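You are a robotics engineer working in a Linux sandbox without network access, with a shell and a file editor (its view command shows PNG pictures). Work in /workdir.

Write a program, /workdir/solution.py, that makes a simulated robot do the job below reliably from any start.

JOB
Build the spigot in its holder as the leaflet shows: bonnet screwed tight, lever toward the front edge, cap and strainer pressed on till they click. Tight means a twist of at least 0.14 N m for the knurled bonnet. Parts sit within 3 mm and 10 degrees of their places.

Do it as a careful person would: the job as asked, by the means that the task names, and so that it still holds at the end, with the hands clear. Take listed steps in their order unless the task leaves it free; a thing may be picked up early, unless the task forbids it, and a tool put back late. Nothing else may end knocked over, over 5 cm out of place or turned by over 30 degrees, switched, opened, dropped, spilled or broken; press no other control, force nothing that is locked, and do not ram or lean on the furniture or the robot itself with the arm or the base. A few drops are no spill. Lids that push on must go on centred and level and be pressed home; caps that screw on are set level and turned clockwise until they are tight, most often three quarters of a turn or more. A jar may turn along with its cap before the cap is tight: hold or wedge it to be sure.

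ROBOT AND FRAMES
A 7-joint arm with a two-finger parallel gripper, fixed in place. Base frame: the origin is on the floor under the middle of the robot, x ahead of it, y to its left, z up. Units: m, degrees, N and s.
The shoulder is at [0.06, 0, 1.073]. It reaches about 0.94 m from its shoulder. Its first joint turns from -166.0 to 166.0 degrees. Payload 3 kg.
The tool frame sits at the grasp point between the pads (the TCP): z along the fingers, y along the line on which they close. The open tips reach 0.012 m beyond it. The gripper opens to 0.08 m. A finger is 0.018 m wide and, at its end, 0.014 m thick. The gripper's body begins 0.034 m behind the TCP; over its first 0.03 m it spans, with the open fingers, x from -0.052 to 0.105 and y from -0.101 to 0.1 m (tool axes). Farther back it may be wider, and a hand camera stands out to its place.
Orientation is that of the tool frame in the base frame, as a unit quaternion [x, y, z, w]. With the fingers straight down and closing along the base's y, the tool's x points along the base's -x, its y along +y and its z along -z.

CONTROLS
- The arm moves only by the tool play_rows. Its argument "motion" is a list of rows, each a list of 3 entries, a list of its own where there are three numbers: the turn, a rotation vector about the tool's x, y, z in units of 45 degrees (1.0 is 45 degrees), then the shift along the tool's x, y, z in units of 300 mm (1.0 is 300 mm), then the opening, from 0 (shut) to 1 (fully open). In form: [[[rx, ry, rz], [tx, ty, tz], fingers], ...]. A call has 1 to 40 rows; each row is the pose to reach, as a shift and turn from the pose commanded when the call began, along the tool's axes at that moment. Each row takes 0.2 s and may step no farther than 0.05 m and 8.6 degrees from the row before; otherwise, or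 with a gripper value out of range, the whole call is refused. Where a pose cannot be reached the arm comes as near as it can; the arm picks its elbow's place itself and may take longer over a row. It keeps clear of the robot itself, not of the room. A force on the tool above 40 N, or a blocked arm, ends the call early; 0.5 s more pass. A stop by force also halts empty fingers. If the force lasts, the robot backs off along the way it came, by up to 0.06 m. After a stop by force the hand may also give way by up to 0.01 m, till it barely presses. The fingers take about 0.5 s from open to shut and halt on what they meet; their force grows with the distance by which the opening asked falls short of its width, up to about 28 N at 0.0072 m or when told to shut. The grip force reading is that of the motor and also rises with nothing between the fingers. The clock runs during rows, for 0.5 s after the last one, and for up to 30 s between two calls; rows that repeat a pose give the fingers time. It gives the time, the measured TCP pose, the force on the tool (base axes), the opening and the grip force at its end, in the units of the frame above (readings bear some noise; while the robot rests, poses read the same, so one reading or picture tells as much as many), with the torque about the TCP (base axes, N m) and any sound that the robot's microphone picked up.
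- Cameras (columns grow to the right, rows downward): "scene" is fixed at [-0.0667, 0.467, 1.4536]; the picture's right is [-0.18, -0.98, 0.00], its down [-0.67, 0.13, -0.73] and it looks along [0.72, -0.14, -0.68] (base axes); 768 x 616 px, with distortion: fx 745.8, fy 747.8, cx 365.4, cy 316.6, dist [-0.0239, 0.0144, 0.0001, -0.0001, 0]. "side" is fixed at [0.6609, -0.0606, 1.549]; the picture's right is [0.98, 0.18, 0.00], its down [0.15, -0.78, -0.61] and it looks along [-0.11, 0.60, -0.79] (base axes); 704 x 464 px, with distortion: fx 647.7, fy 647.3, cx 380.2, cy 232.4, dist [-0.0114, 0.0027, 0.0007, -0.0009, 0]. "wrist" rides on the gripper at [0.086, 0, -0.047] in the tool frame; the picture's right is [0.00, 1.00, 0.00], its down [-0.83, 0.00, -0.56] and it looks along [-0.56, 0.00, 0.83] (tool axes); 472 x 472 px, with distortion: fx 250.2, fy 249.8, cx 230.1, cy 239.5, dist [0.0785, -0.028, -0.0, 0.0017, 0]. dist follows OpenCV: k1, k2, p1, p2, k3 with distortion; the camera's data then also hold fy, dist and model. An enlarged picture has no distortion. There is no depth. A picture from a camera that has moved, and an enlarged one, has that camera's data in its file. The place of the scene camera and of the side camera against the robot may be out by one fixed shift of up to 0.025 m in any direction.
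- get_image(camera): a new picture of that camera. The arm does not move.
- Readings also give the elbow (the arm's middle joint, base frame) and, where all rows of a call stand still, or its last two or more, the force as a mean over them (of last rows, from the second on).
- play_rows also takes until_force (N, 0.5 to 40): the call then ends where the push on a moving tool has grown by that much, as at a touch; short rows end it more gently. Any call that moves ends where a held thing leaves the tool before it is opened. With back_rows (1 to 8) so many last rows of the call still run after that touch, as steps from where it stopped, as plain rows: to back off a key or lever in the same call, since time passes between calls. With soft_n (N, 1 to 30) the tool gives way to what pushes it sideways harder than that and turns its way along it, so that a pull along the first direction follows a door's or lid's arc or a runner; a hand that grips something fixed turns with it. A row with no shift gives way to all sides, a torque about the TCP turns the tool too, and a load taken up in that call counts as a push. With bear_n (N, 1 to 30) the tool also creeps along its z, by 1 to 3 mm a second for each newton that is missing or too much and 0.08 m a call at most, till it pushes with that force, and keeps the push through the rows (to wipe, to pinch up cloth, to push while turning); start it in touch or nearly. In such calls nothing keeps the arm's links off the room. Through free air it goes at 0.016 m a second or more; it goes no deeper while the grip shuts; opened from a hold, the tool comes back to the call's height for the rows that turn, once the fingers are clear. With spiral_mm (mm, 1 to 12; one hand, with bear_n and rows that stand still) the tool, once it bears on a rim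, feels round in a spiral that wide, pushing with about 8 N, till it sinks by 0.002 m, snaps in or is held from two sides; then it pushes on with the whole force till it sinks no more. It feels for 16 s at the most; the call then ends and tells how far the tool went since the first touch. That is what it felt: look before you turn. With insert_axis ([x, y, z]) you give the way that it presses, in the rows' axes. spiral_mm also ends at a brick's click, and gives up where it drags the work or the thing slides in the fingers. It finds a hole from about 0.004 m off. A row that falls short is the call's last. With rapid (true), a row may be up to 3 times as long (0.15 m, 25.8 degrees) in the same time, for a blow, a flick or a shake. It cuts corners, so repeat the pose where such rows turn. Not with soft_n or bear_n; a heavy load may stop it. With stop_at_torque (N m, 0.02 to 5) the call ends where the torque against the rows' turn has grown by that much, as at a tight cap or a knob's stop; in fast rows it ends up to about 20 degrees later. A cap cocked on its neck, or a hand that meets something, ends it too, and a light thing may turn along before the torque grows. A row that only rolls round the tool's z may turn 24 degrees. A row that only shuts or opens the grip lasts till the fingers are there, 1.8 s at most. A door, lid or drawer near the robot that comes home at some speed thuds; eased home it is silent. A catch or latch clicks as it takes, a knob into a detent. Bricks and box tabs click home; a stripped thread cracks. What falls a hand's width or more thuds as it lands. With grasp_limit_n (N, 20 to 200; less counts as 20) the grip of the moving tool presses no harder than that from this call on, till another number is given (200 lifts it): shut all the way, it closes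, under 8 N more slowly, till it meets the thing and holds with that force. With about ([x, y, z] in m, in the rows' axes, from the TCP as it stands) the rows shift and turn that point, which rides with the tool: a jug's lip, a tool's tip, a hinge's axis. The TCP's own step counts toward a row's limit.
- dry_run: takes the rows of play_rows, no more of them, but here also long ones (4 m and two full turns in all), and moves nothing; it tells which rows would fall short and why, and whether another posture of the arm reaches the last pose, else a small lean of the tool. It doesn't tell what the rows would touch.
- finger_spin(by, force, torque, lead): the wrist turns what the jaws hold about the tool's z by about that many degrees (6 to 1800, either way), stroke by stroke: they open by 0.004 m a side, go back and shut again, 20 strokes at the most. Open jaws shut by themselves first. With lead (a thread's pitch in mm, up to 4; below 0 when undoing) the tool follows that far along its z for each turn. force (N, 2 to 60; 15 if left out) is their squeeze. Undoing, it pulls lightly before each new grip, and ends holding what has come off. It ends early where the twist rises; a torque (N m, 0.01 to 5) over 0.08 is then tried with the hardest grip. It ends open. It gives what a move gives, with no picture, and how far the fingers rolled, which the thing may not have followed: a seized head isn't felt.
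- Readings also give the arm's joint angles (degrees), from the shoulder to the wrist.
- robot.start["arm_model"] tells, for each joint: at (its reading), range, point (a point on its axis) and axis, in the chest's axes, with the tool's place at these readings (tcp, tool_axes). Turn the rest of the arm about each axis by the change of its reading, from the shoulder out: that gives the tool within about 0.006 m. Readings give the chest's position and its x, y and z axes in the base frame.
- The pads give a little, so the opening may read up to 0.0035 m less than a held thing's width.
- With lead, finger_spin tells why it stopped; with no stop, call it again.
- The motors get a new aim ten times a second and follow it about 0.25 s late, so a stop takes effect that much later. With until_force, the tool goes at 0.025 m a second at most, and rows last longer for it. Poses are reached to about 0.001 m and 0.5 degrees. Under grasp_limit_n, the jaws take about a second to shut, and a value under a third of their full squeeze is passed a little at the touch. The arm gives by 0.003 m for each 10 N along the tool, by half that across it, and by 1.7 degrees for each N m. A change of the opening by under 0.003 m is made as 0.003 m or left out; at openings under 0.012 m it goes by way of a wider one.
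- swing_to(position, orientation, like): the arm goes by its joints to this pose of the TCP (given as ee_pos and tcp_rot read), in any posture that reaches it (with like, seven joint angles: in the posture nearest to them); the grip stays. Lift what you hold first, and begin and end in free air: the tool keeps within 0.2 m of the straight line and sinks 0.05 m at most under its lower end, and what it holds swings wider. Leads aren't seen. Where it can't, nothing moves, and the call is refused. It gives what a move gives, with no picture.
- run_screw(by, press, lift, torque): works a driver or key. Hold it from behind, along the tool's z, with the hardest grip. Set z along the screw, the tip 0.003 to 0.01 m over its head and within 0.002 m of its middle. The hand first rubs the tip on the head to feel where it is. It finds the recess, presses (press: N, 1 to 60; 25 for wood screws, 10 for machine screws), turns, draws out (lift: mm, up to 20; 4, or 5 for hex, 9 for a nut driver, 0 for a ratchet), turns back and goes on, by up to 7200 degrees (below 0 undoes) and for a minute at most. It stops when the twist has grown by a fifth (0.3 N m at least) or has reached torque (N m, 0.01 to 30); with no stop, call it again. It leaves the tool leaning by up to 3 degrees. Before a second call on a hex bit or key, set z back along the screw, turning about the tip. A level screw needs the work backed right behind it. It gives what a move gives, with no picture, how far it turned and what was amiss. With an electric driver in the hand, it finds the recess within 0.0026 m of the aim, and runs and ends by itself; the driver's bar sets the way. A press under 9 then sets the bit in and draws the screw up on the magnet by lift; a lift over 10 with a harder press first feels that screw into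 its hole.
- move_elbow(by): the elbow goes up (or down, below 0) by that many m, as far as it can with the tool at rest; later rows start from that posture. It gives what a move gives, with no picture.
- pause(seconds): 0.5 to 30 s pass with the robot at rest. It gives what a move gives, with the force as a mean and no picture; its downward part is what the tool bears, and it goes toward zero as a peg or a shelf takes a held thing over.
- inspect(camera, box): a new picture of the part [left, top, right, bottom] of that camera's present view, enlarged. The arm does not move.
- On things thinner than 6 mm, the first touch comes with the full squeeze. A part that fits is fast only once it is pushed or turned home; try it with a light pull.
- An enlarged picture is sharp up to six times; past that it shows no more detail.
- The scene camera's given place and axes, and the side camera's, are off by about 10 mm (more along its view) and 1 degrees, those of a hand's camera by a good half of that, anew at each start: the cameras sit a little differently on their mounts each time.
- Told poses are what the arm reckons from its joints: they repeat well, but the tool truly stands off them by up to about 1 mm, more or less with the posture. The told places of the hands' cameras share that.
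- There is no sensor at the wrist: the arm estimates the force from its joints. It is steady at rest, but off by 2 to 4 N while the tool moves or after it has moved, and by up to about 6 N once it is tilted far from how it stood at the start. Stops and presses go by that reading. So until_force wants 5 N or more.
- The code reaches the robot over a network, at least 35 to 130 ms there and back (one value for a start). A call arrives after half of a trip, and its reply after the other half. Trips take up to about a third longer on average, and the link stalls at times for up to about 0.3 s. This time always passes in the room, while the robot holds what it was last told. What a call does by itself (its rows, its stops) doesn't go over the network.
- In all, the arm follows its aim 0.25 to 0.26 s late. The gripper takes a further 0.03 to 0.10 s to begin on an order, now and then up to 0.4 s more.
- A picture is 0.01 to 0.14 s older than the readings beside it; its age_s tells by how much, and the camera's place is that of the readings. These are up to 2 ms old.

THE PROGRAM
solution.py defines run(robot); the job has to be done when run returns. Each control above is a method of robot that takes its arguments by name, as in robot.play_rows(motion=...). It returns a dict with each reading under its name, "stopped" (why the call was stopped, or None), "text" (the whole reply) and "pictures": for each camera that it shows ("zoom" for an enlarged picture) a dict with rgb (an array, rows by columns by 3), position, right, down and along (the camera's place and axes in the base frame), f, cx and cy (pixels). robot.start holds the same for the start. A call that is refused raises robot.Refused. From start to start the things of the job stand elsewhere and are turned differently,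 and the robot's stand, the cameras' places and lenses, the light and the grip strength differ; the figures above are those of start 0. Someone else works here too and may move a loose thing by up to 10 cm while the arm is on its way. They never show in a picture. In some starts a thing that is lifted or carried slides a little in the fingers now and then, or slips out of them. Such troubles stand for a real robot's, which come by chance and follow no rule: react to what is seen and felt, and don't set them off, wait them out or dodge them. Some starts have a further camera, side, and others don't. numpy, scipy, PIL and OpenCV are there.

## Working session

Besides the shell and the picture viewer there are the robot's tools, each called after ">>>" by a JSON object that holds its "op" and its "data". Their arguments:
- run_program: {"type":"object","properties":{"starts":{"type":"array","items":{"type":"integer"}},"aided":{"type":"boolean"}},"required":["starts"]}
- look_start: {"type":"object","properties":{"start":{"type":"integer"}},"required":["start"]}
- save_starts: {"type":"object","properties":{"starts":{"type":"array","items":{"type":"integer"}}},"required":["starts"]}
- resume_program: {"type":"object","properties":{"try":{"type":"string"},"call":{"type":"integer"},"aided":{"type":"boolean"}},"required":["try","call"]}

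Start 0 reads:
time_s: 0.0
ee_pos: [0.4097, 0.0722, 1.0046]
tcp_rot: [0.0, 1.0, 0.0, 0.0]
wrist_force: [0.0, 0.0, 0.0]
moment: [0.0, 0.0, 0.0]
opening: 0.08
grasp_force: 0.1
joint angles: [11.7, -28.9, -0.1, 158.0, -0.1, 50.9, 11.7]
elbow: [-0.0189, -0.017, 1.3891]
chest position: [0.0001, 0.0001, 1.0729]
chest axes: [[1.0, 0.0, 0.0], [0.0, 1.0, 0.0], [0.0, 0.0, 1.0]]
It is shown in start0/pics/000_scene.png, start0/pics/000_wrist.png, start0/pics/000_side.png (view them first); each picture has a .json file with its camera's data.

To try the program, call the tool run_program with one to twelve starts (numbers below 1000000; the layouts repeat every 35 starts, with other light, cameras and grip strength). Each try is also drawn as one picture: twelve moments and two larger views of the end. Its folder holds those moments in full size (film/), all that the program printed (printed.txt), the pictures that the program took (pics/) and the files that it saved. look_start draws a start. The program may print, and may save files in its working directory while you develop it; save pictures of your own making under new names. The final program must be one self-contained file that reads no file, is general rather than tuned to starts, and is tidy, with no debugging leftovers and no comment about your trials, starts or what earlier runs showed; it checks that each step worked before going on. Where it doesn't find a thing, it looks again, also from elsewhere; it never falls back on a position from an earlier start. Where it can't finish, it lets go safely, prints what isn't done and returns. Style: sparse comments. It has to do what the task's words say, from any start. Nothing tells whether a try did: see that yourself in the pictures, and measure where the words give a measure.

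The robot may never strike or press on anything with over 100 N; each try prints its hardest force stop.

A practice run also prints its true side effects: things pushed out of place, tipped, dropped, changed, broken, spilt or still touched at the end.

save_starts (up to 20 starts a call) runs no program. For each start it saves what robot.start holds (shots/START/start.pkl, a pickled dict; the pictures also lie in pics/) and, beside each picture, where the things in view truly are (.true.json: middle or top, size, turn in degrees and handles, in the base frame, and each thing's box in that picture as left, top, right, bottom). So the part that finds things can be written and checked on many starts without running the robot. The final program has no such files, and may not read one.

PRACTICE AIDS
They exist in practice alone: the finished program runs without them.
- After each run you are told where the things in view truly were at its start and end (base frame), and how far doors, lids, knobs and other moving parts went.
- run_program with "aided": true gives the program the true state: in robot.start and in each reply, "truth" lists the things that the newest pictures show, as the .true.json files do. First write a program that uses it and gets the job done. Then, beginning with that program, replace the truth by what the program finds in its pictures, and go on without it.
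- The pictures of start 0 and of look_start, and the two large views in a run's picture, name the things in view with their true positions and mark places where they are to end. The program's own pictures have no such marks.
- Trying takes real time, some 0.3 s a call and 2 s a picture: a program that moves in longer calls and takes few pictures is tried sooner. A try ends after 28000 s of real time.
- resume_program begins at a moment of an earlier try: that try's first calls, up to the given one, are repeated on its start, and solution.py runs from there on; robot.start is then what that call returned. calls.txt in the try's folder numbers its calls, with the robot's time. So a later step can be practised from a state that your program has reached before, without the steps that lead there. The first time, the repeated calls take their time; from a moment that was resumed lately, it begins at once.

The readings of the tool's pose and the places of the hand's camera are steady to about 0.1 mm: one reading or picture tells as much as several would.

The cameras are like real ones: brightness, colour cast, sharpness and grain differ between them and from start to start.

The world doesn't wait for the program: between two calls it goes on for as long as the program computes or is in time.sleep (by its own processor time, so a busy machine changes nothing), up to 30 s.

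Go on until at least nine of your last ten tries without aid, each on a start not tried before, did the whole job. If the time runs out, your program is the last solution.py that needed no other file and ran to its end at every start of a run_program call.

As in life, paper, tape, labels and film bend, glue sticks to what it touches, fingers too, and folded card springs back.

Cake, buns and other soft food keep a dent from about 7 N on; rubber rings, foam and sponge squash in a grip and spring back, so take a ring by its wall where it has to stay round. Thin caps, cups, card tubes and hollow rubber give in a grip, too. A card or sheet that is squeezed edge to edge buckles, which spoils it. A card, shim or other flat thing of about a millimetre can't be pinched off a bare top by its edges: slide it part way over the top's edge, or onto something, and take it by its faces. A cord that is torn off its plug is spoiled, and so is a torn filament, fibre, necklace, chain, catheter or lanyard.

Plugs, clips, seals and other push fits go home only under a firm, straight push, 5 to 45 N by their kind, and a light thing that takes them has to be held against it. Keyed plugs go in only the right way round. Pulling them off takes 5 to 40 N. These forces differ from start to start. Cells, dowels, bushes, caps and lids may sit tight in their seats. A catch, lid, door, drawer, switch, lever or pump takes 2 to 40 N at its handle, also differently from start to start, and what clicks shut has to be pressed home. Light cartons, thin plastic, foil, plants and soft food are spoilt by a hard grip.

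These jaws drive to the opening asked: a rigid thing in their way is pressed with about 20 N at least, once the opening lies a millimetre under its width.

```bash
cd /workdir; ls -laR . | head -50; for f in start0/pics/*.json; do echo $f; cat $f; echo; done; nproc; free -g; python3 -V
```

```text
.:
total 16
drwxr-xr-x  4 agent agent 4096 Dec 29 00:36 .
drwxr-xr-x 22 root  root  4096 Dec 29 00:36 ..
drwxr-xr-x  2 agent agent 4096 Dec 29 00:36 pics
drwxr-xr-x  3 agent agent 4096 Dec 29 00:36 start0

./pics:
total 8
drwxr-xr-x 2 agent agent 4096 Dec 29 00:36 .
drwxr-xr-x 4 agent agent 4096 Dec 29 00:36 ..

./start0:
total 12
drwxr-xr-x 3 agent agent 4096 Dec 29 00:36 .
drwxr-xr-x 4 agent agent 4096 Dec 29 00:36 ..
drwxr-xr-x 2 agent agent 4096 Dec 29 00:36 pics

./start0/pics:
total 1556
drwxr-xr-x 2 agent agent   4096 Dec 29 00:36 .
drwxr-xr-x 3 agent agent   4096 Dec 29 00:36 ..
-rw-r--r-- 1 agent agent    278 Jan  1  1970 000_scene.json
-rw-r--r-- 1 agent agent 636148 Jan  1  1970 000_scene.png
-rw-r--r-- 1 agent agent    276 Jan  1  1970 000_side.json
-rw-r--r-- 1 agent agent 569493 Jan  1  1970 000_side.png
-rw-r--r-- 1 agent agent    267 Jan  1  1970 000_wrist.json
-rw-r--r-- 1 agent agent 359781 Jan  1  1970 000_wrist.png
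start0/pics/000_scene.json
{"position": [-0.0667, 0.467, 1.4536], "right": [-0.1847, -0.9828, 0.0], "down": [-0.6677, 0.1255, -0.7338], "along": [0.7211, -0.1355, -0.6794], "f": 745.8, "cx": 365.4, "cy": 316.6, "fy": 747.8, "dist": [-0.0239, 0.0144, 0.0001, -0.0001, 0], "model": "radial", "age_s": 0.033}
start0/pics/000_side.json
{"position": [0.6609, -0.0606, 1.549], "right": [0.9828, 0.1846, 0.0], "down": [0.1459, -0.7766, -0.6128], "along": [-0.1131, 0.6023, -0.7902], "f": 647.7, "cx": 380.2, "cy": 232.4, "fy": 647.3, "dist": [-0.0114, 0.0027, 0.0007, -0.0009, 0], "model": "radial", "age_s": 0.029}
start0/pics/000_wrist.json
{"position": [0.324, 0.0713, 1.0509], "right": [-0.002, 1.0, 0.002], "down": [0.8267, 0.0005, 0.5627], "along": [0.5627, 0.0028, -0.8267], "f": 250.2, "cx": 230.1, "cy": 239.5, "fy": 249.8, "dist": [0.0785, -0.028, -0.0, 0.0017, 0], "model": "radial", "age_s": 0.028}
2
               total        used        free      shared  buff/cache   available
Mem:               3           0           3           0           0           3
Swap:              0           0           0
Python 3.13.15
```

View /workdir/start0/pics/000_scene.png

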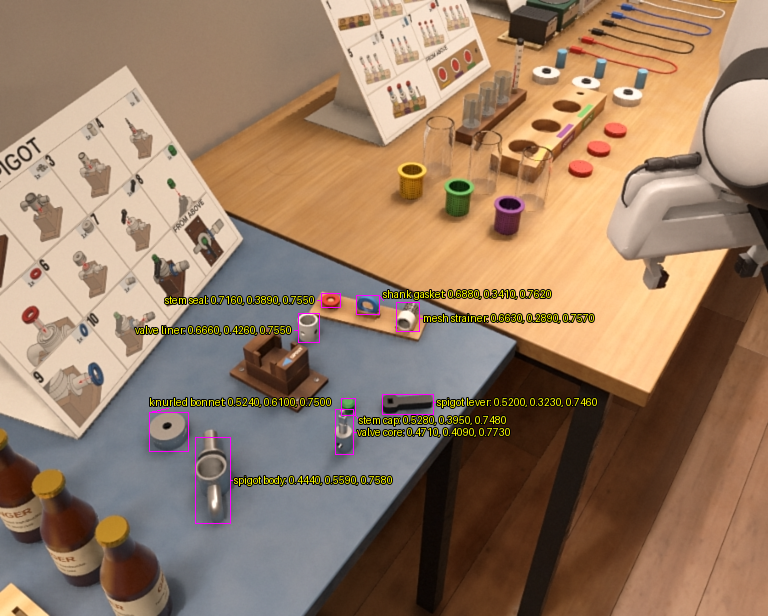

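View /workdir/start0/pics/000_wrist.png

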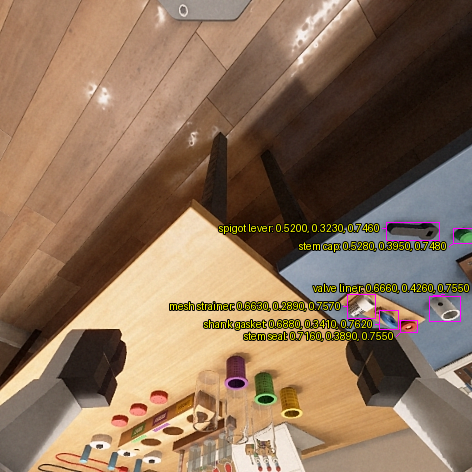

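View /workdir/start0/pics/000_side.png

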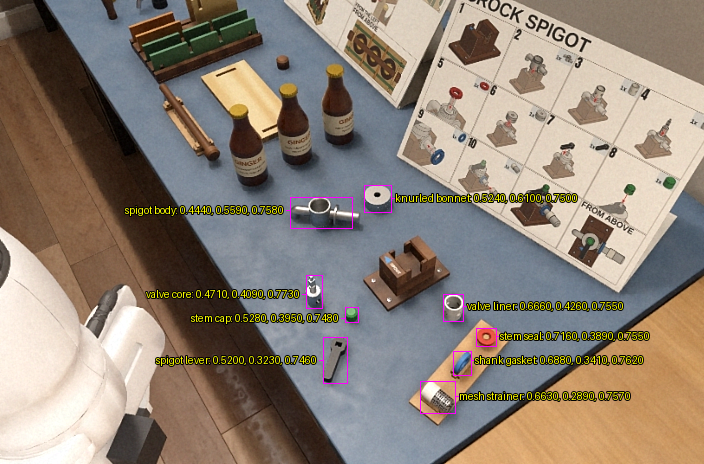

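>>> {"op": "save_starts", "data": {"starts": [0,1,2,3,4,5,6,7,8,9,10,11,12,13,14,15,16,17,18,19]}}

```text
shots/0: start.pkl, pics/000_scene.true.json, pics/000_wrist.true.json, pics/000_side.true.json
shots/1: start.pkl, pics/000_scene.true.json, pics/000_wrist.true.json, pics/000_side.true.json
shots/2: start.pkl, pics/000_scene.true.json, pics/000_wrist.true.json, pics/000_side.true.json
shots/3: start.pkl, pics/000_scene.true.json, pics/000_wrist.true.json, pics/000_side.true.json
shots/4: start.pkl, pics/000_scene.true.json, pics/000_wrist.true.json, pics/000_side.true.json
shots/5: start.pkl, pics/000_scene.true.json, pics/000_wrist.true.json, pics/000_side.true.json
shots/6: start.pkl, pics/000_scene.true.json, pics/000_wrist.true.json, pics/000_side.true.json
shots/7: start.pkl, pics/000_scene.true.json, pics/000_wrist.true.json, pics/000_side.true.json
shots/8: start.pkl, pics/000_scene.true.json, pics/000_wrist.true.json, pics/000_side.true.json
shots/9: start.pkl, pics/000_scene.true.json, pics/000_wrist.true.json, pics/000_side.true.json
shots/10: start.pkl, pics/000_scene.true.json, pics/000_wrist.true.json, pics/000_side.true.json
shots/11: start.pkl, pics/000_scene.true.json, pics/000_wrist.true.json, pics/000_side.true.json
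shots/12: start.pkl, pics/000_scene.true.json, pics/000_wrist.true.json, pics/000_side.true.json
shots/13: start.pkl, pics/000_scene.true.json, pics/000_wrist.true.json, pics/000_side.true.json
shots/14: start.pkl, pics/000_scene.true.json, pics/000_wrist.true.json, pics/000_side.true.json
shots/15: start.pkl, pics/000_scene.true.json, pics/000_wrist.true.json, pics/000_side.true.json
shots/16: start.pkl, pics/000_scene.true.json, pics/000_wrist.true.json, pics/000_side.true.json
shots/17: start.pkl, pics/000_scene.true.json, pics/000_wrist.true.json, pics/000_side.true.json
shots/18: start.pkl, pics/000_scene.true.json, pics/000_wrist.true.json, pics/000_side.true.json
shots/19: start.pkl, pics/000_scene.true.json, pics/000_wrist.true.json, pics/000_side.true.json
```

```bash
cd /workdir; ls shots/0 shots/0/pics; cat shots/0/pics/*scene*.true.json; python3 -c "
import pickle
d=pickle.load(open('shots/0/start.pkl','rb'))
for k,v in d.items():
    if k!='pictures': print(k,v)
print({k:list(v) for k,v in d['pictures'].items()})
"; pip list 2>/dev/null; which gcc g++ cc
```

```text
shots/0:
pics
start.pkl

shots/0/pics:
000_scene.json
000_scene.png
000_scene.true.json
000_side.json
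000_side.png
000_side.true.json
000_wrist.json
000_wrist.png
000_wrist.true.json
{"time_s": 0.0, "things": [{"name": "spigot body", "centre": [0.444, 0.559, 0.758], "size": [0.1, 0.034, 0.036], "yaw": 1.0, "tilt": 0, "foot_top_z": [0.74, 0.776], "box": [195, 437, 230, 523]}, {"name": "valve liner", "centre": [0.666, 0.426, 0.755], "size": [0.026, 0.026, 0.03], "yaw": 46.0, "tilt": 0, "foot_top_z": [0.74, 0.77], "box": [298, 313, 319, 342]}, {"name": "valve core", "centre": [0.471, 0.409, 0.773], "size": [0.02, 0.02, 0.066], "yaw": 50.0, "tilt": 0, "foot_top_z": [0.74, 0.806], "box": [335, 409, 353, 454]}, {"name": "stem seal", "centre": [0.716, 0.389, 0.755], "size": [0.026, 0.026, 0.005], "yaw": -30.0, "tilt": 0, "foot_top_z": [0.753, 0.758], "box": [321, 293, 340, 307]}, {"name": "spigot lever", "centre": [0.52, 0.323, 0.746], "size": [0.02, 0.062, 0.012], "yaw": -6.0, "tilt": 0, "foot_top_z": [0.74, 0.752], "box": [382, 394, 433, 414]}, {"name": "shank gasket", "centre": [0.688, 0.341, 0.762], "size": [0.032, 0.032, 0.006], "yaw": -120.0, "tilt": 90, "foot_top_z": [0.745, 0.779], "box": [356, 295, 379, 314]}, {"name": "knurled bonnet", "centre": [0.524, 0.61, 0.75], "size": [0.042, 0.042, 0.02], "yaw": -38.0, "tilt": 0, "foot_top_z": [0.74, 0.76], "box": [149, 412, 188, 451]}, {"name": "stem cap", "centre": [0.528, 0.395, 0.748], "size": [0.017, 0.017, 0.015], "yaw": -14.0, "tilt": 0, "foot_top_z": [0.74, 0.755], "box": [341, 398, 355, 415]}, {"name": "mesh strainer", "centre": [0.663, 0.289, 0.757], "size": [0.023, 0.023, 0.04], "yaw": 136.0, "tilt": 93, "foot_top_z": [0.745, 0.77], "box": [396, 302, 419, 331]}]}stopped None
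text time_s: 0.0
ee_pos: [0.4097, 0.0722, 1.0046]
tcp_rot: [0.0, 1.0, 0.0, 0.0]
wrist_force: [0.0, 0.0, 0.0]
moment: [0.0, 0.0, 0.0]
opening: 0.08
grasp_force: 0.1
joint angles: [11.7, -28.9, -0.1, 158.0, -0.1, 50.9, 11.7]
elbow: [-0.0189, -0.017, 1.3891]
chest position: [0.0001, 0.0001, 1.0729]
chest axes: [[1.0, 0.0, 0.0], [0.0, 1.0, 0.0], [0.0, 0.0, 1.0]]
time_s 0.0
ee_pos [0.4097, 0.0722, 1.0046]
tcp_rot [0.0, 1.0, 0.0, 0.0]
wrist_force [0.0, 0.0, 0.0]
moment [0.0, 0.0, 0.0]
opening 0.08
grasp_force 0.1
joint angles [11.7, -28.9, -0.1, 158.0, -0.1, 50.9, 11.7]
elbow [-0.0189, -0.017, 1.3891]
chest position [0.0001, 0.0001, 1.0729]
chest axes [[1.0, 0.0, 0.0], [0.0, 1.0, 0.0], [0.0, 0.0, 1.0]]
arm_model {'at': [11.74, -28.92, -0.12, 157.99, -0.06, 50.95, 11.67], 'range': [[-164.0, 164.0], [-99.0, 99.0], [-164.0, 164.0], [6.0, 174.0], [-164.0, 164.0], [-33.0, 179.0], [-209.0, 119.0]], 'point': [[0.06, 0.0, 0.0], [0.06, 0.0, 0.0], [-0.0896, -0.0311, 0.2766], [-0.0189, -0.0166, 0.3165], [0.324, 0.0542, 0.1385], [0.324, 0.0542, 0.1385], [0.4102, 0.0721, 0.0315]], 'axis': [[0.0, 0.0, 1.0], [-0.2035, 0.9791, 0.0], [-0.4735, -0.0984, 0.8753], [-0.2017, 0.9794, 0.001], [0.7603, 0.1573, -0.6302], [-0.2024, 0.9793, 0.0002], [-0.0003, 0.0001, -1.0]], 'slides': [False, False, False, False, False, False, False], 'tcp': [0.4101, 0.0721, -0.0685], 'tool_axes': [[-1.0, -0.0001, 0.0003], [-0.0001, 1.0, 0.0001], [-0.0003, 0.0001, -1.0]]}
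{'scene': ['position', 'right', 'down', 'along', 'f', 'cx', 'cy', 'fy', 'dist', 'model', 'age_s', 'rgb'], 'wrist': ['position', 'right', 'down', 'along', 'f', 'cx', 'cy', 'fy', 'dist', 'model', 'age_s', 'rgb'], 'side': ['position', 'right', 'down', 'along', 'f', 'cx', 'cy', 'fy', 'dist', 'model', 'age_s', 'rgb']}which: no gcc in (/usr/local/sbin:/usr/local/bin:/usr/sbin:/usr/bin:/sbin:/bin)
which: no g++ in (/usr/local/sbin:/usr/local/bin:/usr/sbin:/usr/bin:/sbin:/bin)
which: no cc in (/usr/local/sbin:/usr/local/bin:/usr/sbin:/usr/bin:/sbin:/bin)
```

>>> {"op": "save_starts", "data": {"starts": [20,21,22,23,24,25,26,27,28,29,30,31,32,33,34]}}

```text
shots/20: start.pkl, pics/000_scene.true.json, pics/000_wrist.true.json, pics/000_side.true.json
shots/21: start.pkl, pics/000_scene.true.json, pics/000_wrist.true.json, pics/000_side.true.json
shots/22: start.pkl, pics/000_scene.true.json, pics/000_wrist.true.json, pics/000_side.true.json
shots/23: start.pkl, pics/000_scene.true.json, pics/000_wrist.true.json, pics/000_side.true.json
shots/24: start.pkl, pics/000_scene.true.json, pics/000_wrist.true.json, pics/000_side.true.json
shots/25: start.pkl, pics/000_scene.true.json, pics/000_wrist.true.json, pics/000_side.true.json
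shots/26: start.pkl, pics/000_scene.true.json, pics/000_wrist.true.json, pics/000_side.true.json
shots/27: start.pkl, pics/000_scene.true.json, pics/000_wrist.true.json, pics/000_side.true.json
shots/28: start.pkl, pics/000_scene.true.json, pics/000_wrist.true.json, pics/000_side.true.json
shots/29: start.pkl, pics/000_scene.true.json, pics/000_wrist.true.json, pics/000_side.true.json
shots/30: start.pkl, pics/000_scene.true.json, pics/000_wrist.true.json, pics/000_side.true.json
shots/31: start.pkl, pics/000_scene.true.json, pics/000_wrist.true.json, pics/000_side.true.json
shots/32: start.pkl, pics/000_scene.true.json, pics/000_wrist.true.json, pics/000_side.true.json
shots/33: start.pkl, pics/000_scene.true.json, pics/000_wrist.true.json, pics/000_side.true.json
shots/34: start.pkl, pics/000_scene.true.json, pics/000_wrist.true.json, pics/000_side.true.json
```

```bash
cd /workdir; python3 -c "
import importlib
for m in ['numpy','scipy','cv2','PIL','torch','sklearn','skimage','matplotlib','numba','mujoco']:
    try: print(m, importlib.import_module(m).__version__)
    except Exception as e: print(m,'no')
"
mkdir -p v dev; cat > dev/mont.py <<'E'
import cv2,sys,numpy as np
def mont(ims,cols,size=None,labels=None):
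    out=[]
    for i,im in enumerate(ims):
        if size: 
            s=min(size[0]/im.shape[1],size[1]/im.shape[0])
            r=cv2.resize(im,None,fx=s,fy=s,interpolation=cv2.INTER_AREA if s<1 else cv2.INTER_CUBIC)
            im=np.zeros((size[1],size[0],3),np.uint8); im[:r.shape[0],:r.shape[1]]=r[:size[1],:size[0]]
        im=im.copy()
        if labels: cv2.putText(im,str(labels[i]),(4,16),0,0.5,(0,255,255),1)
        out.append(im)
    while len(out)%cols: out.append(np.zeros_like(out[0]))
    return np.vstack([np.hstack(out[i:i+cols]) for i in range(0,len(out),cols)])
if __name__=='__main__':
    o,cols,w,h=sys.argv[1],int(sys.argv[2]),int(sys.argv[3]),int(sys.argv[4])
    fs=sys.argv[5:]
    cv2.imwrite(o,mont([cv2.imread(f) for f in fs],cols,(w,h),[f[-28:] for f in fs]))
E
python3 dev/mont.py v/m1.png 4 480 385 shots/{1,2,3,4,5,6,7,8,9,10,11,12}/pics/000_scene.png
```

```text
numpy 2.3.5
scipy 1.16.1
cv2 4.12.0
PIL 12.3.0
torch no
sklearn no
skimage no
matplotlib no
numba no
mujoco 3.10.0
```

View /workdir/v/m1.png

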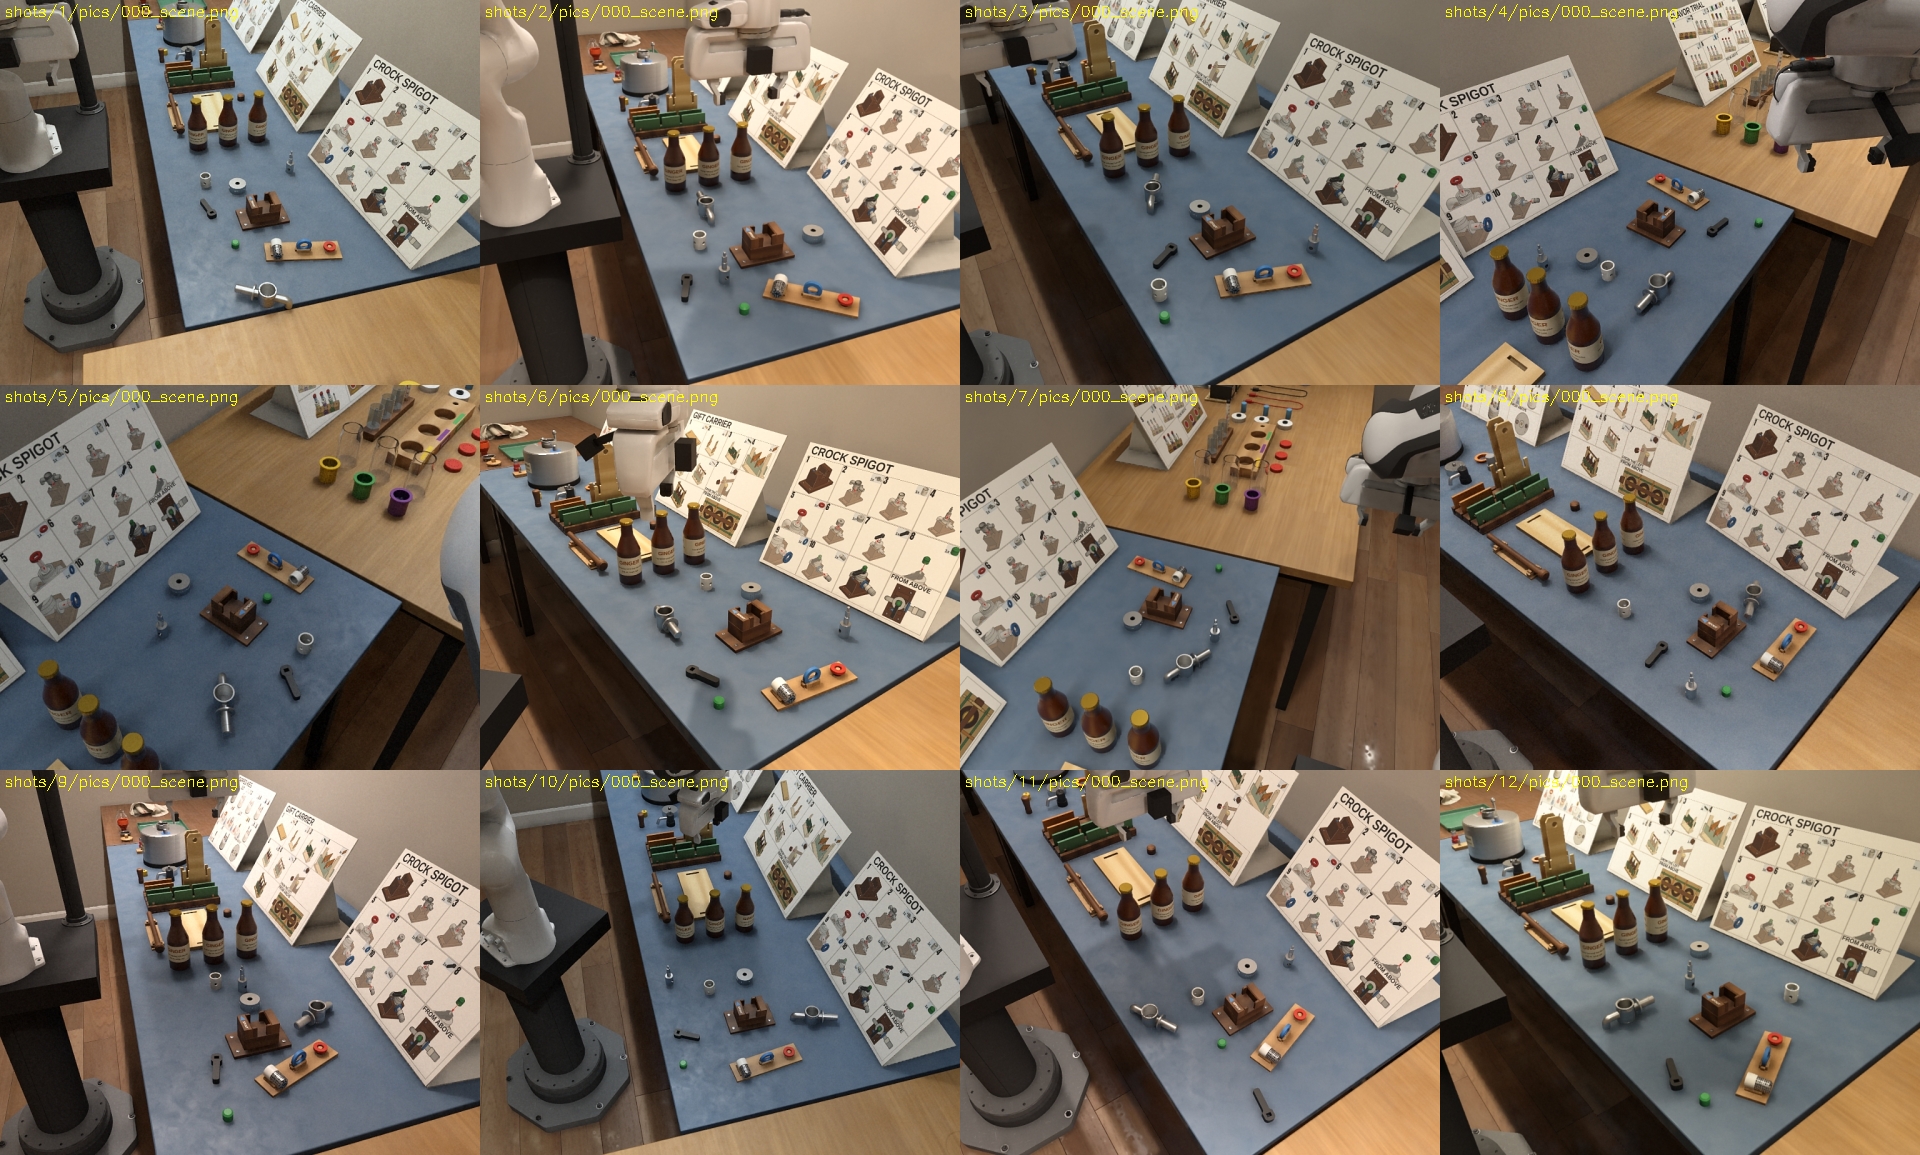

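```bash
cd /workdir; cat > dev/tab.py <<'E'
import json,glob,pickle,numpy as np
for s in range(35):
    T={}
    for f in glob.glob(f'shots/{s}/pics/*.true.json'):
        for t in json.load(open(f))['things']: T[t['name']]=t
    d=pickle.load(open(f'shots/{s}/start.pkl','rb'))
    print(s,list(d['pictures']),d['ee_pos'],d['chest position'],d['pictures']['scene']['position'],d['pictures']['scene']['rgb'].shape,d['pictures']['wrist']['rgb'].shape,d['pictures']['wrist']['f'])
    print('   ',' | '.join(f"{n.split()[1]} {t['centre'][0]:.3f},{t['centre'][1]:.3f},{t['centre'][2]:.3f} {t['yaw']:.0f}/{t['tilt']}" for n,t in sorted(T.items())))
E
python3 dev/tab.py
cat > solution.py <<'E'
import cv2
def run(robot):
    for k,b in enumerate([[400,0,560,110],[520,20,704,150],[390,70,540,190],[490,110,690,290],[350,220,470,330],[280,170,400,250],[400,280,510,420],[290,260,380,390]]):
        r=robot.inspect(camera='side',box=b)
        print({k:v for k,v in r['pictures']['zoom'].items() if k!='rgb'}, r['pictures']['zoom']['rgb'].shape)
    print(r['text'])
    print([m for m in dir(robot) if not m.startswith('_')])
E
```

```text
0 ['scene', 'wrist', 'side'] [0.4097, 0.0722, 1.0046] [0.0001, 0.0001, 1.0729] [-0.0667  0.467   1.4536] (616, 768, 3) (472, 472, 3) 250.2
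    bonnet 0.524,0.610,0.750 -38/0 | strainer 0.663,0.289,0.757 136/93 | gasket 0.688,0.341,0.762 -120/90 | body 0.444,0.559,0.758 1/0 | lever 0.520,0.323,0.746 -6/0 | cap 0.528,0.395,0.748 -14/0 | seal 0.716,0.389,0.755 -30/0 | core 0.471,0.409,0.773 50/0 | liner 0.666,0.426,0.755 46/0
1 ['scene', 'wrist', 'side'] [0.387, 0.137, 1.106] [-0.0001, -0.0001, 1.073] [1.0709 0.3064 1.4381] (616, 768, 3) (472, 472, 3) 250.2
    bonnet 0.326,0.524,0.750 -165/0 | strainer 0.548,0.551,0.757 155/93 | gasket 0.555,0.608,0.762 -102/90 | body 0.653,0.496,0.758 -120/0 | lever 0.382,0.438,0.746 -75/0 | cap 0.506,0.473,0.748 111/0 | seal 0.566,0.662,0.755 -12/0 | core 0.290,0.674,0.773 54/0 | liner 0.290,0.452,0.755 67/0
2 ['scene', 'wrist', 'side'] [0.3768, 0.4143, 1.063] [-0.0001, -0.0, 1.0729] [1.0422 0.1202 1.3194] (616, 768, 3) (472, 472, 3) 250.2
    bottle 0.073,0.535,0.812 25/0 | bonnet 0.370,0.575,0.750 -139/0 | strainer 0.500,0.436,0.757 129/93 | rest 0.530,0.483,0.748 -37/0 | gasket 0.531,0.484,0.762 -127/90 | body 0.212,0.398,0.758 177/0 | leaflet 0.334,0.773,0.873 -6/0 | lever 0.439,0.286,0.746 69/0 | cap 0.522,0.362,0.748 -2/0 | seal 0.564,0.528,0.755 -37/0 | core 0.438,0.357,0.773 102/0 | liner 0.323,0.348,0.755 -68/0
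3 ['scene', 'wrist', 'side'] [0.1997, 0.3451, 1.0319] [0.0001, 0.0002, 1.073] [0.9653 0.2267 1.3738] (616, 768, 3) (472, 472, 3) 250.2
    handle -0.045,0.476,0.761 90/90 | bottle 0.123,0.685,0.812 25/0 | rest -0.045,0.475,0.749 0/0 | bonnet 0.347,0.607,0.750 176/0 | strainer 0.545,0.552,0.757 147/93 | gasket 0.560,0.607,0.762 -110/90 | body 0.257,0.546,0.758 146/0 | lever 0.423,0.487,0.746 26/0 | cap 0.546,0.422,0.748 66/0 | seal 0.578,0.659,0.755 -20/0 | core 0.545,0.731,0.773 -152/0 | liner 0.497,0.438,0.755 -149/0
4 ['scene', 'wrist', 'side'] [0.4703, -0.1007, 1.0901] [0.0, -0.0, 1.073] [0.0651 0.1986 1.3928] (616, 768, 3) (472, 472, 3) 250.2
    bonnet 0.701,0.233,0.750 -36/0 | strainer 0.853,-0.024,0.757 113/93 | gasket 0.896,0.013,0.762 -144/90 | body 0.597,0.110,0.758 135/0 | lever 0.750,-0.047,0.746 36/0 | cap 0.746,-0.137,0.748 -35/0 | seal 0.940,0.046,0.755 -54/0 | core 0.698,0.318,0.773 -46/0 | liner 0.656,0.196,0.755 -154/0
5 ['scene', 'wrist', 'side'] [0.4447, 0.0766, 1.1006] [0.0001, 0.0, 1.0729] [0.0774 0.1408 1.5289] (616, 768, 3) (472, 472, 3) 250.2
    bonnet 0.529,0.634,0.750 -94/0 | strainer 0.691,0.467,0.757 165/93 | gasket 0.688,0.524,0.762 -92/90 | body 0.395,0.411,0.758 -135/0 | lever 0.492,0.348,0.746 -33/0 | cap 0.611,0.485,0.748 35/0 | seal 0.690,0.580,0.755 -2/0 | core 0.430,0.582,0.773 110/0 | liner 0.566,0.370,0.755 -1/0
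6 ['scene', 'wrist', 'side'] [0.3955, 0.2811, 1.0442] [-0.0001, -0.0, 1.0731] [ 0.5851 -0.3296  1.3047] (616, 768, 3) (472, 472, 3) 250.2
    bottle 0.299,0.620,0.812 -45/0 | bonnet 0.511,0.547,0.750 180/0 | strainer 0.596,0.242,0.757 114/93 | rest 0.637,0.280,0.748 -52/0 | gasket 0.638,0.281,0.762 -142/90 | body 0.362,0.402,0.758 -52/0 | lever 0.462,0.265,0.746 67/0 | cap 0.498,0.209,0.748 32/0 | seal 0.681,0.315,0.755 -52/0 | core 0.699,0.431,0.773 -65/0 | liner 0.412,0.559,0.755 -122/0
7 ['scene', 'wrist', 'side'] [0.5131, 0.1531, 1.0058] [0.0, -0.0001, 1.0729] [-0.1769  0.3015  1.4952] (616, 768, 3) (472, 472, 3) 250.2
    bonnet 0.332,0.609,0.750 169/0 | strainer 0.500,0.560,0.757 159/93 | gasket 0.502,0.617,0.762 -97/90 | body 0.257,0.460,0.758 -36/0 | lever 0.434,0.410,0.746 122/0 | cap 0.560,0.479,0.748 -8/0 | seal 0.510,0.672,0.755 -7/0 | core 0.352,0.426,0.773 18/0 | liner 0.207,0.544,0.755 -84/0
8 ['scene', 'wrist', 'side'] [0.4117, -0.0056, 1.0861] [0.0001, 0.0002, 1.073] [ 0.9241 -0.0595  1.5355] (616, 768, 3) (472, 472, 3) 250.2
    bonnet 0.442,0.564,0.750 65/0 | strainer 0.663,0.506,0.757 169/93 | gasket 0.656,0.563,0.762 -88/90 | body 0.535,0.625,0.758 -64/0 | lever 0.483,0.386,0.746 9/0 | cap 0.634,0.407,0.748 14/0 | seal 0.654,0.618,0.755 2/0 | core 0.589,0.362,0.773 -44/0 | liner 0.357,0.425,0.755 -140/0
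9 ['scene', 'wrist', 'side'] [0.078, 0.4947, 1.0722] [0.0, 0.0001, 1.0729] [1.0553 0.2916 1.3147] (616, 768, 3) (472, 472, 3) 250.2
    base 0.005,0.495,0.746 0/0 | handle 0.005,0.376,0.761 90/90 | bottle 0.173,0.585,0.812 25/0 | knob -0.055,0.600,0.750 0/0 | rest 0.005,0.375,0.749 0/0 | bonnet 0.376,0.526,0.750 -28/0 | strainer 0.592,0.500,0.757 -172/93 | gasket 0.568,0.551,0.762 -69/90 | body 0.456,0.640,0.758 -64/0 | lever 0.532,0.412,0.746 74/0 | cap 0.634,0.403,0.748 29/0 | seal 0.548,0.603,0.755 21/0 | core 0.317,0.528,0.773 124/0 | liner 0.284,0.475,0.755 -13/0
10 ['scene', 'wrist', 'side'] [0.4045, 0.3872, 1.0038] [-0.0001, 0.0003, 1.0731] [ 1.0143 -0.5976  1.7904] (616, 768, 3) (472, 472, 3) 250.2
    base 0.354,0.417,0.746 -45/0 | handle 0.269,0.333,0.761 45/90 | bottle 0.416,0.242,0.812 -70/0 | knob 0.385,0.534,0.750 -45/0 | rest 0.269,0.332,0.749 -45/0 | bonnet 0.629,0.191,0.750 -80/0 | strainer 0.758,-0.050,0.757 128/93 | gasket 0.790,-0.002,0.762 -129/90 | body 0.828,0.157,0.758 27/0 | lever 0.598,-0.034,0.746 106/0 | cap 0.633,-0.105,0.748 -65/0 | seal 0.825,0.041,0.755 -39/0 | core 0.470,0.082,0.773 90/0 | liner 0.572,0.111,0.755 -156/0
11 ['scene', 'wrist', 'side'] [0.2324, 0.4485, 1.0626] [-0.0, -0.0001, 1.0731] [0.8583 0.1225 1.5694] (616, 768, 3) (472, 472, 3) 250.2
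    base 0.005,0.495,0.746 0/0 | handle 0.005,0.376,0.761 90/90 | bottle 0.173,0.585,0.812 25/0 | rest 0.005,0.375,0.749 0/0 | bonnet 0.406,0.575,0.750 125/0 | strainer 0.595,0.487,0.757 -177/93 | gasket 0.574,0.540,0.762 -73/90 | body 0.401,0.335,0.758 27/0 | lever 0.664,0.417,0.746 -101/0 | cap 0.524,0.425,0.748 33/0 | seal 0.558,0.593,0.755 17/0 | core 0.440,0.663,0.773 -126/0 | liner 0.412,0.442,0.755 -95/0
12 ['scene', 'wrist', 'side'] [0.3377, 0.4461, 1.0828] [-0.0001, -0.0, 1.0731] [9.8690e-01 9.0000e-04 1.3467e+00] (616, 768, 3) (472, 472, 3) 250.2
    bottle 0.173,0.585,0.812 25/0 | bonnet 0.288,0.618,0.750 151/0 | strainer 0.650,0.426,0.757 -167/93 | rest 0.621,0.474,0.748 27/0 | gasket 0.620,0.475,0.762 -63/90 | body 0.373,0.364,0.758 88/0 | lever 0.543,0.342,0.746 -115/0 | cap 0.615,0.346,0.748 137/0 | seal 0.595,0.524,0.755 27/0 | core 0.375,0.518,0.773 94/0 | liner 0.527,0.647,0.755 34/0
13 ['scene', 'wrist', 'side'] [0.4858, 0.1193, 1.0057] [0.0001, 0.0001, 1.073] [-0.1614  0.2108  1.4091] (616, 768, 3) (472, 472, 3) 250.2
    bonnet 0.226,0.656,0.750 -86/0 | strainer 0.603,0.506,0.757 170/93 | gasket 0.595,0.563,0.762 -87/90 | body 0.314,0.473,0.758 -118/0 | lever 0.470,0.439,0.746 -135/0 | cap 0.509,0.503,0.748 -164/0 | seal 0.592,0.618,0.755 3/0 | core 0.299,0.566,0.773 113/0 | liner 0.512,0.605,0.755 -125/0
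14 ['scene', 'wrist', 'side'] [-0.1632, 0.3569, 1.0949] [-0.0, 0.0003, 1.0731] [0.7097 0.3898 1.4683] (616, 768, 3) (472, 472, 3) 250.2
    handle -0.245,0.576,0.761 90/90 | bottle -0.077,0.615,0.812 -25/0 | rest -0.245,0.575,0.749 0/0 | bonnet 0.097,0.728,0.750 -42/0 | strainer 0.385,0.696,0.757 178/93 | gasket 0.370,0.751,0.762 -79/90 | body 0.048,0.653,0.758 12/0 | lever 0.287,0.555,0.746 88/0 | cap 0.404,0.585,0.748 -18/0 | seal 0.359,0.805,0.755 11/0 | core 0.067,0.561,0.773 -139/0 | liner 0.160,0.639,0.755 -30/0
15 ['scene', 'wrist', 'side'] [0.1067, 0.4605, 1.0822] [0.0001, -0.0, 1.0733] [0.9861 0.1889 1.4731] (616, 768, 3) (472, 472, 3) 250.2
    base 0.105,0.445,0.746 0/0 | handle 0.105,0.326,0.761 90/90 | bottle 0.273,0.365,0.812 -25/0 | knob 0.045,0.550,0.750 0/0 | rest 0.105,0.325,0.749 0/0 | bonnet 0.490,0.449,0.750 81/0 | strainer 0.754,0.411,0.757 169/93 | gasket 0.747,0.468,0.762 -87/90 | body 0.636,0.550,0.758 -123/0 | lever 0.663,0.393,0.746 16/0 | cap 0.641,0.325,0.748 -22/0 | seal 0.745,0.523,0.755 3/0 | core 0.655,0.456,0.773 143/0 | liner 0.564,0.309,0.755 -158/0
16 ['scene', 'wrist', 'side'] [0.4789, 0.2661, 1.0661] [0.0, 0.0002, 1.073] [-0.1923  0.367   1.5091] (616, 768, 3) (472, 472, 3) 250.2
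    bonnet 0.343,0.733,0.750 99/0 | strainer 0.429,0.567,0.757 133/93 | gasket 0.457,0.617,0.762 -124/90 | body 0.172,0.660,0.758 -95/0 | lever 0.332,0.475,0.746 -164/0 | cap 0.441,0.489,0.748 -6/0 | seal 0.488,0.663,0.755 -34/0 | core 0.086,0.545,0.773 161/0 | liner 0.412,0.740,0.755 86/0
17 ['scene', 'wrist', 'side'] [0.4806, 0.069, 1.0425] [-0.0001, 0.0001, 1.073] [1.2513 0.2043 1.3243] (616, 768, 3) (472, 472, 3) 250.2
    bonnet 0.475,0.493,0.750 29/0 | strainer 0.741,0.434,0.757 161/93 | gasket 0.743,0.491,0.762 -96/90 | body 0.459,0.383,0.758 90/0 | lever 0.537,0.368,0.746 -12/0 | cap 0.697,0.351,0.748 -108/0 | seal 0.748,0.546,0.755 -6/0 | core 0.630,0.389,0.773 -40/0 | liner 0.645,0.342,0.755 144/0
18 ['scene', 'wrist', 'side'] [0.1127, 0.5032, 1.0958] [0.0001, -0.0002, 1.0731] [-0.3581  0.5596  1.3511] (616, 768, 3) (472, 472, 3) 250.2
    bottle 0.218,0.822,0.812 -20/0 | bonnet 0.284,0.576,0.750 -123/0 | strainer 0.466,0.510,0.757 125/93 | gasket 0.500,0.556,0.762 -131/90 | body 0.459,0.644,0.758 -164/0 | lever 0.226,0.530,0.746 171/0 | cap 0.334,0.329,0.748 -23/0 | seal 0.536,0.597,0.755 -41/0 | core 0.316,0.470,0.773 120/0 | liner 0.389,0.724,0.755 -69/0
19 ['scene', 'wrist', 'side'] [0.1743, 0.4628, 1.0662] [-0.0001, 0.0002, 1.0729] [0.9281 0.1826 1.3683] (616, 768, 3) (472, 472, 3) 250.2
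    handle -0.145,0.376,0.761 90/90 | bottle 0.023,0.585,0.812 25/0 | bonnet 0.267,0.631,0.750 -107/0 | strainer 0.424,0.474,0.757 156/93 | rest 0.429,0.530,0.748 -10/0 | gasket 0.430,0.530,0.762 -100/90 | body 0.241,0.420,0.758 -10/0 | lever 0.409,0.377,0.746 -29/0 | cap 0.507,0.495,0.748 16/0 | seal 0.440,0.585,0.755 -10/0 | core 0.124,0.563,0.773 -126/0 | liner 0.342,0.653,0.755 30/0
20 ['scene', 'wrist', 'side'] [0.014, 0.3731, 1.062] [0.0001, -0.0, 1.073] [0.6759 0.1153 1.6044] (616, 768, 3) (472, 472, 3) 250.2
    base -0.045,0.545,0.746 0/0 | handle -0.045,0.426,0.761 90/90 | bottle 0.123,0.635,0.812 25/0 | knob -0.105,0.650,0.750 0/0 | rest -0.045,0.425,0.749 0/0 | bonnet 0.416,0.675,0.750 -31/0 | strainer 0.566,0.585,0.757 157/93 | gasket 0.571,0.642,0.762 -99/90 | body 0.224,0.603,0.758 -131/0 | lever 0.562,0.510,0.746 -94/0 | cap 0.593,0.422,0.748 -11/0 | seal 0.580,0.696,0.755 -9/0 | core 0.387,0.386,0.773 166/0 | liner 0.241,0.402,0.755 94/0
21 ['scene', 'wrist', 'side'] [0.4387, 0.2077, 1.0148] [-0.0001, 0.0001, 1.0729] [1.2949 0.0502 1.6443] (616, 768, 3) (472, 472, 3) 250.2
    bottle 0.223,0.465,0.812 -25/0 | bonnet 0.437,0.594,0.750 -67/0 | strainer 0.644,0.529,0.757 -173/93 | gasket 0.620,0.581,0.762 -70/90 | body 0.326,0.498,0.758 124/0 | lever 0.561,0.443,0.746 172/0 | cap 0.613,0.460,0.748 26/0 | seal 0.601,0.632,0.755 20/0 | core 0.518,0.417,0.773 151/0 | liner 0.706,0.582,0.755 -26/0
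22 ['scene', 'wrist', 'side'] [0.5003, -0.1228, 1.0325] [0.0001, -0.0001, 1.0733] [ 1.1586 -0.5462  1.408 ] (616, 768, 3) (472, 472, 3) 250.2
    handle 0.340,0.192,0.761 45/90 | bottle 0.607,0.221,0.812 -20/0 | bonnet 0.753,0.105,0.750 -64/0 | strainer 0.847,-0.129,0.757 114/93 | gasket 0.889,-0.090,0.762 -142/90 | body 0.677,0.010,0.758 -94/0 | lever 0.667,-0.114,0.746 -138/0 | cap 0.721,-0.213,0.748 -57/0 | seal 0.933,-0.057,0.755 -52/0 | core 0.769,-0.156,0.773 14/0 | liner 0.777,-0.299,0.755 63/0
23 ['scene', 'wrist', 'side'] [-0.0248, 0.4098, 1.0291] [-0.0002, -0.0, 1.0731] [0.7908 0.2401 1.4869] (616, 768, 3) (472, 472, 3) 250.2
    base -0.095,0.545,0.746 0/0 | handle -0.095,0.426,0.761 90/90 | bottle 0.073,0.635,0.812 25/0 | knob -0.155,0.650,0.750 0/0 | rest -0.095,0.425,0.749 0/0 | bonnet 0.246,0.578,0.750 84/0 | strainer 0.475,0.550,0.757 146/93 | gasket 0.491,0.604,0.762 -111/90 | body 0.342,0.430,0.758 -87/0 | lever 0.452,0.459,0.746 77/0 | cap 0.419,0.394,0.748 -16/0 | seal 0.511,0.656,0.755 -21/0 | core 0.307,0.516,0.773 -52/0 | liner 0.591,0.465,0.755 16/0
24 ['scene', 'wrist', 'side'] [0.43, 0.1928, 0.9994] [-0.0002, 0.0001, 1.0729] [0.9282 0.2804 1.4229] (616, 768, 3) (472, 472, 3) 250.2
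    bonnet 0.289,0.662,0.750 115/0 | strainer 0.457,0.546,0.757 -170/93 | gasket 0.430,0.597,0.762 -67/90 | body 0.219,0.372,0.758 -16/0 | lever 0.351,0.409,0.746 97/0 | cap 0.460,0.411,0.748 -179/0 | seal 0.408,0.648,0.755 23/0 | core 0.328,0.459,0.773 16/0 | liner 0.140,0.649,0.755 -122/0
25 ['scene', 'wrist', 'side'] [0.2503, 0.4556, 1.0522] [-0.0, 0.0001, 1.073] [0.8347 0.2716 1.5408] (616, 768, 3) (472, 472, 3) 250.2
    base -0.045,0.595,0.746 0/0 | handle -0.045,0.476,0.761 90/90 | bottle 0.123,0.685,0.812 25/0 | rest -0.045,0.475,0.749 0/0 | bonnet 0.308,0.659,0.750 35/0 | strainer 0.584,0.619,0.757 -176/93 | gasket 0.563,0.672,0.762 -72/90 | body 0.225,0.475,0.758 119/0 | lever 0.486,0.462,0.746 78/0 | cap 0.592,0.483,0.748 -6/0 | seal 0.546,0.725,0.755 18/0 | core 0.324,0.458,0.773 -101/0 | liner 0.373,0.415,0.755 -114/0
26 ['scene', 'wrist', 'side'] [0.3984, 0.1576, 1.0095] [0.0001, -0.0, 1.0729] [-0.0747  0.5252  1.4172] (616, 768, 3) (472, 472, 3) 250.2
    bonnet 0.488,0.568,0.750 -68/0 | strainer 0.566,0.251,0.757 110/93 | rest 0.610,0.286,0.748 -56/0 | gasket 0.611,0.286,0.762 -146/90 | body 0.591,0.468,0.758 -171/0 | lever 0.467,0.298,0.746 -3/0 | cap 0.557,0.176,0.748 -31/0 | seal 0.657,0.316,0.755 -56/0 | core 0.731,0.363,0.773 142/0 | liner 0.315,0.413,0.755 -72/0
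27 ['scene', 'wrist', 'side'] [0.4742, -0.0271, 1.0476] [-0.0, -0.0002, 1.0729] [ 0.6805 -0.249   1.5244] (616, 768, 3) (472, 472, 3) 250.2
    infuser 0.785,-0.127,0.763 -45/0 | bonnet 0.455,0.328,0.750 60/0 | strainer 0.602,0.075,0.757 131/93 | rest 0.631,0.123,0.748 -35/0 | gasket 0.632,0.124,0.762 -125/90 | body 0.671,0.307,0.758 -68/0 | lever 0.541,0.167,0.746 32/0 | cap 0.516,0.067,0.748 -61/0 | seal 0.663,0.169,0.755 -35/0 | core 0.369,0.334,0.773 -107/0 | liner 0.419,0.094,0.755 109/0
28 ['scene', 'wrist', 'side'] [0.4777, 0.2638, 1.057] [0.0, 0.0001, 1.0729] [0.8791 0.1251 1.5294] (616, 768, 3) (472, 472, 3) 250.2
    bottle 0.173,0.450,0.812 0/0 | bonnet 0.435,0.524,0.750 36/0 | strainer 0.639,0.500,0.757 162/93 | gasket 0.640,0.557,0.762 -95/90 | body 0.331,0.473,0.758 -119/0 | lever 0.579,0.396,0.746 147/0 | cap 0.644,0.281,0.748 171/0 | seal 0.644,0.612,0.755 -5/0 | core 0.309,0.367,0.773 -86/0 | liner 0.476,0.640,0.755 -100/0
29 ['scene', 'wrist', 'side'] [0.3993, 0.1019, 1.0636] [-0.0, 0.0, 1.0731] [-0.2614  0.2359  1.3546] (616, 768, 3) (472, 472, 3) 250.2
    bonnet 0.274,0.522,0.750 -62/0 | strainer 0.550,0.545,0.757 168/93 | gasket 0.544,0.602,0.762 -88/90 | body 0.248,0.427,0.758 -84/0 | lever 0.397,0.443,0.746 -151/0 | cap 0.504,0.417,0.748 -49/0 | seal 0.543,0.657,0.755 2/0 | core 0.332,0.613,0.773 -148/0 | liner 0.404,0.643,0.755 153/0
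30 ['scene', 'wrist', 'side'] [0.3579, 0.3274, 1.1003] [-0.0001, -0.0001, 1.073] [1.046  0.0966 1.4427] (616, 768, 3) (472, 472, 3) 250.2
    handle 0.055,0.326,0.761 90/90 | bottle 0.223,0.535,0.812 25/0 | bonnet 0.430,0.470,0.750 -30/0 | strainer 0.685,0.392,0.757 157/93 | gasket 0.689,0.449,0.762 -100/90 | body 0.431,0.364,0.758 165/0 | lever 0.579,0.329,0.746 -128/0 | cap 0.652,0.308,0.748 -171/0 | seal 0.699,0.503,0.755 -10/0 | core 0.590,0.564,0.773 87/0 | liner 0.698,0.271,0.755 91/0
31 ['scene', 'wrist', 'side'] [0.3875, 0.0658, 1.0719] [-0.0001, 0.0001, 1.0731] [ 0.853  -0.0172  1.4633] (616, 768, 3) (472, 472, 3) 250.2
    bonnet 0.425,0.710,0.750 -56/0 | strainer 0.514,0.609,0.757 167/93 | gasket 0.509,0.666,0.762 -90/90 | body 0.215,0.610,0.758 107/0 | lever 0.440,0.444,0.746 -167/0 | cap 0.485,0.431,0.748 -6/0 | seal 0.509,0.721,0.755 0/0 | core 0.370,0.424,0.773 -69/0 | liner 0.331,0.501,0.755 132/0
32 ['scene', 'wrist', 'side'] [0.3869, 0.1369, 1.0685] [-0.0002, -0.0001, 1.0731] [0.9279 0.1387 1.5044] (616, 768, 3) (472, 472, 3) 250.2
    bonnet 0.474,0.723,0.750 164/0 | strainer 0.643,0.547,0.757 169/93 | gasket 0.636,0.604,0.762 -88/90 | body 0.371,0.580,0.758 73/0 | lever 0.565,0.552,0.746 12/0 | cap 0.500,0.456,0.748 -17/0 | seal 0.633,0.659,0.755 2/0 | core 0.253,0.536,0.773 -176/0 | liner 0.680,0.428,0.755 153/0
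33 ['scene', 'wrist', 'side'] [0.424, 0.23, 1.0996] [-0.0001, 0.0001, 1.073] [-0.238   0.2448  1.4017] (616, 768, 3) (472, 472, 3) 250.2
    bonnet 0.280,0.602,0.750 -153/0 | strainer 0.529,0.619,0.757 -174/93 | gasket 0.506,0.671,0.762 -71/90 | body 0.171,0.697,0.758 -116/0 | lever 0.392,0.465,0.746 53/0 | cap 0.545,0.492,0.748 -5/0 | seal 0.487,0.723,0.755 19/0 | core 0.209,0.503,0.773 -46/0 | liner 0.503,0.545,0.755 129/0
34 ['scene', 'wrist', 'side'] [0.1325, 0.3581, 1.1058] [-0.0, -0.0002, 1.073] [0.7721 0.1328 1.5658] (616, 768, 3) (472, 472, 3) 250.2
    base 0.055,0.495,0.746 0/0 | handle 0.055,0.376,0.761 90/90 | bottle 0.223,0.585,0.812 25/0 | rest 0.055,0.375,0.749 0/0 | bonnet 0.466,0.565,0.750 17/0 | strainer 0.720,0.449,0.757 -172/93 | gasket 0.695,0.501,0.762 -68/90 | body 0.416,0.401,0.758 18/0 | lever 0.439,0.476,0.746 59/0 | cap 0.598,0.356,0.748 -65/0 | seal 0.675,0.552,0.755 22/0 | core 0.408,0.554,0.773 -14/0 | liner 0.606,0.471,0.755 120/0
```

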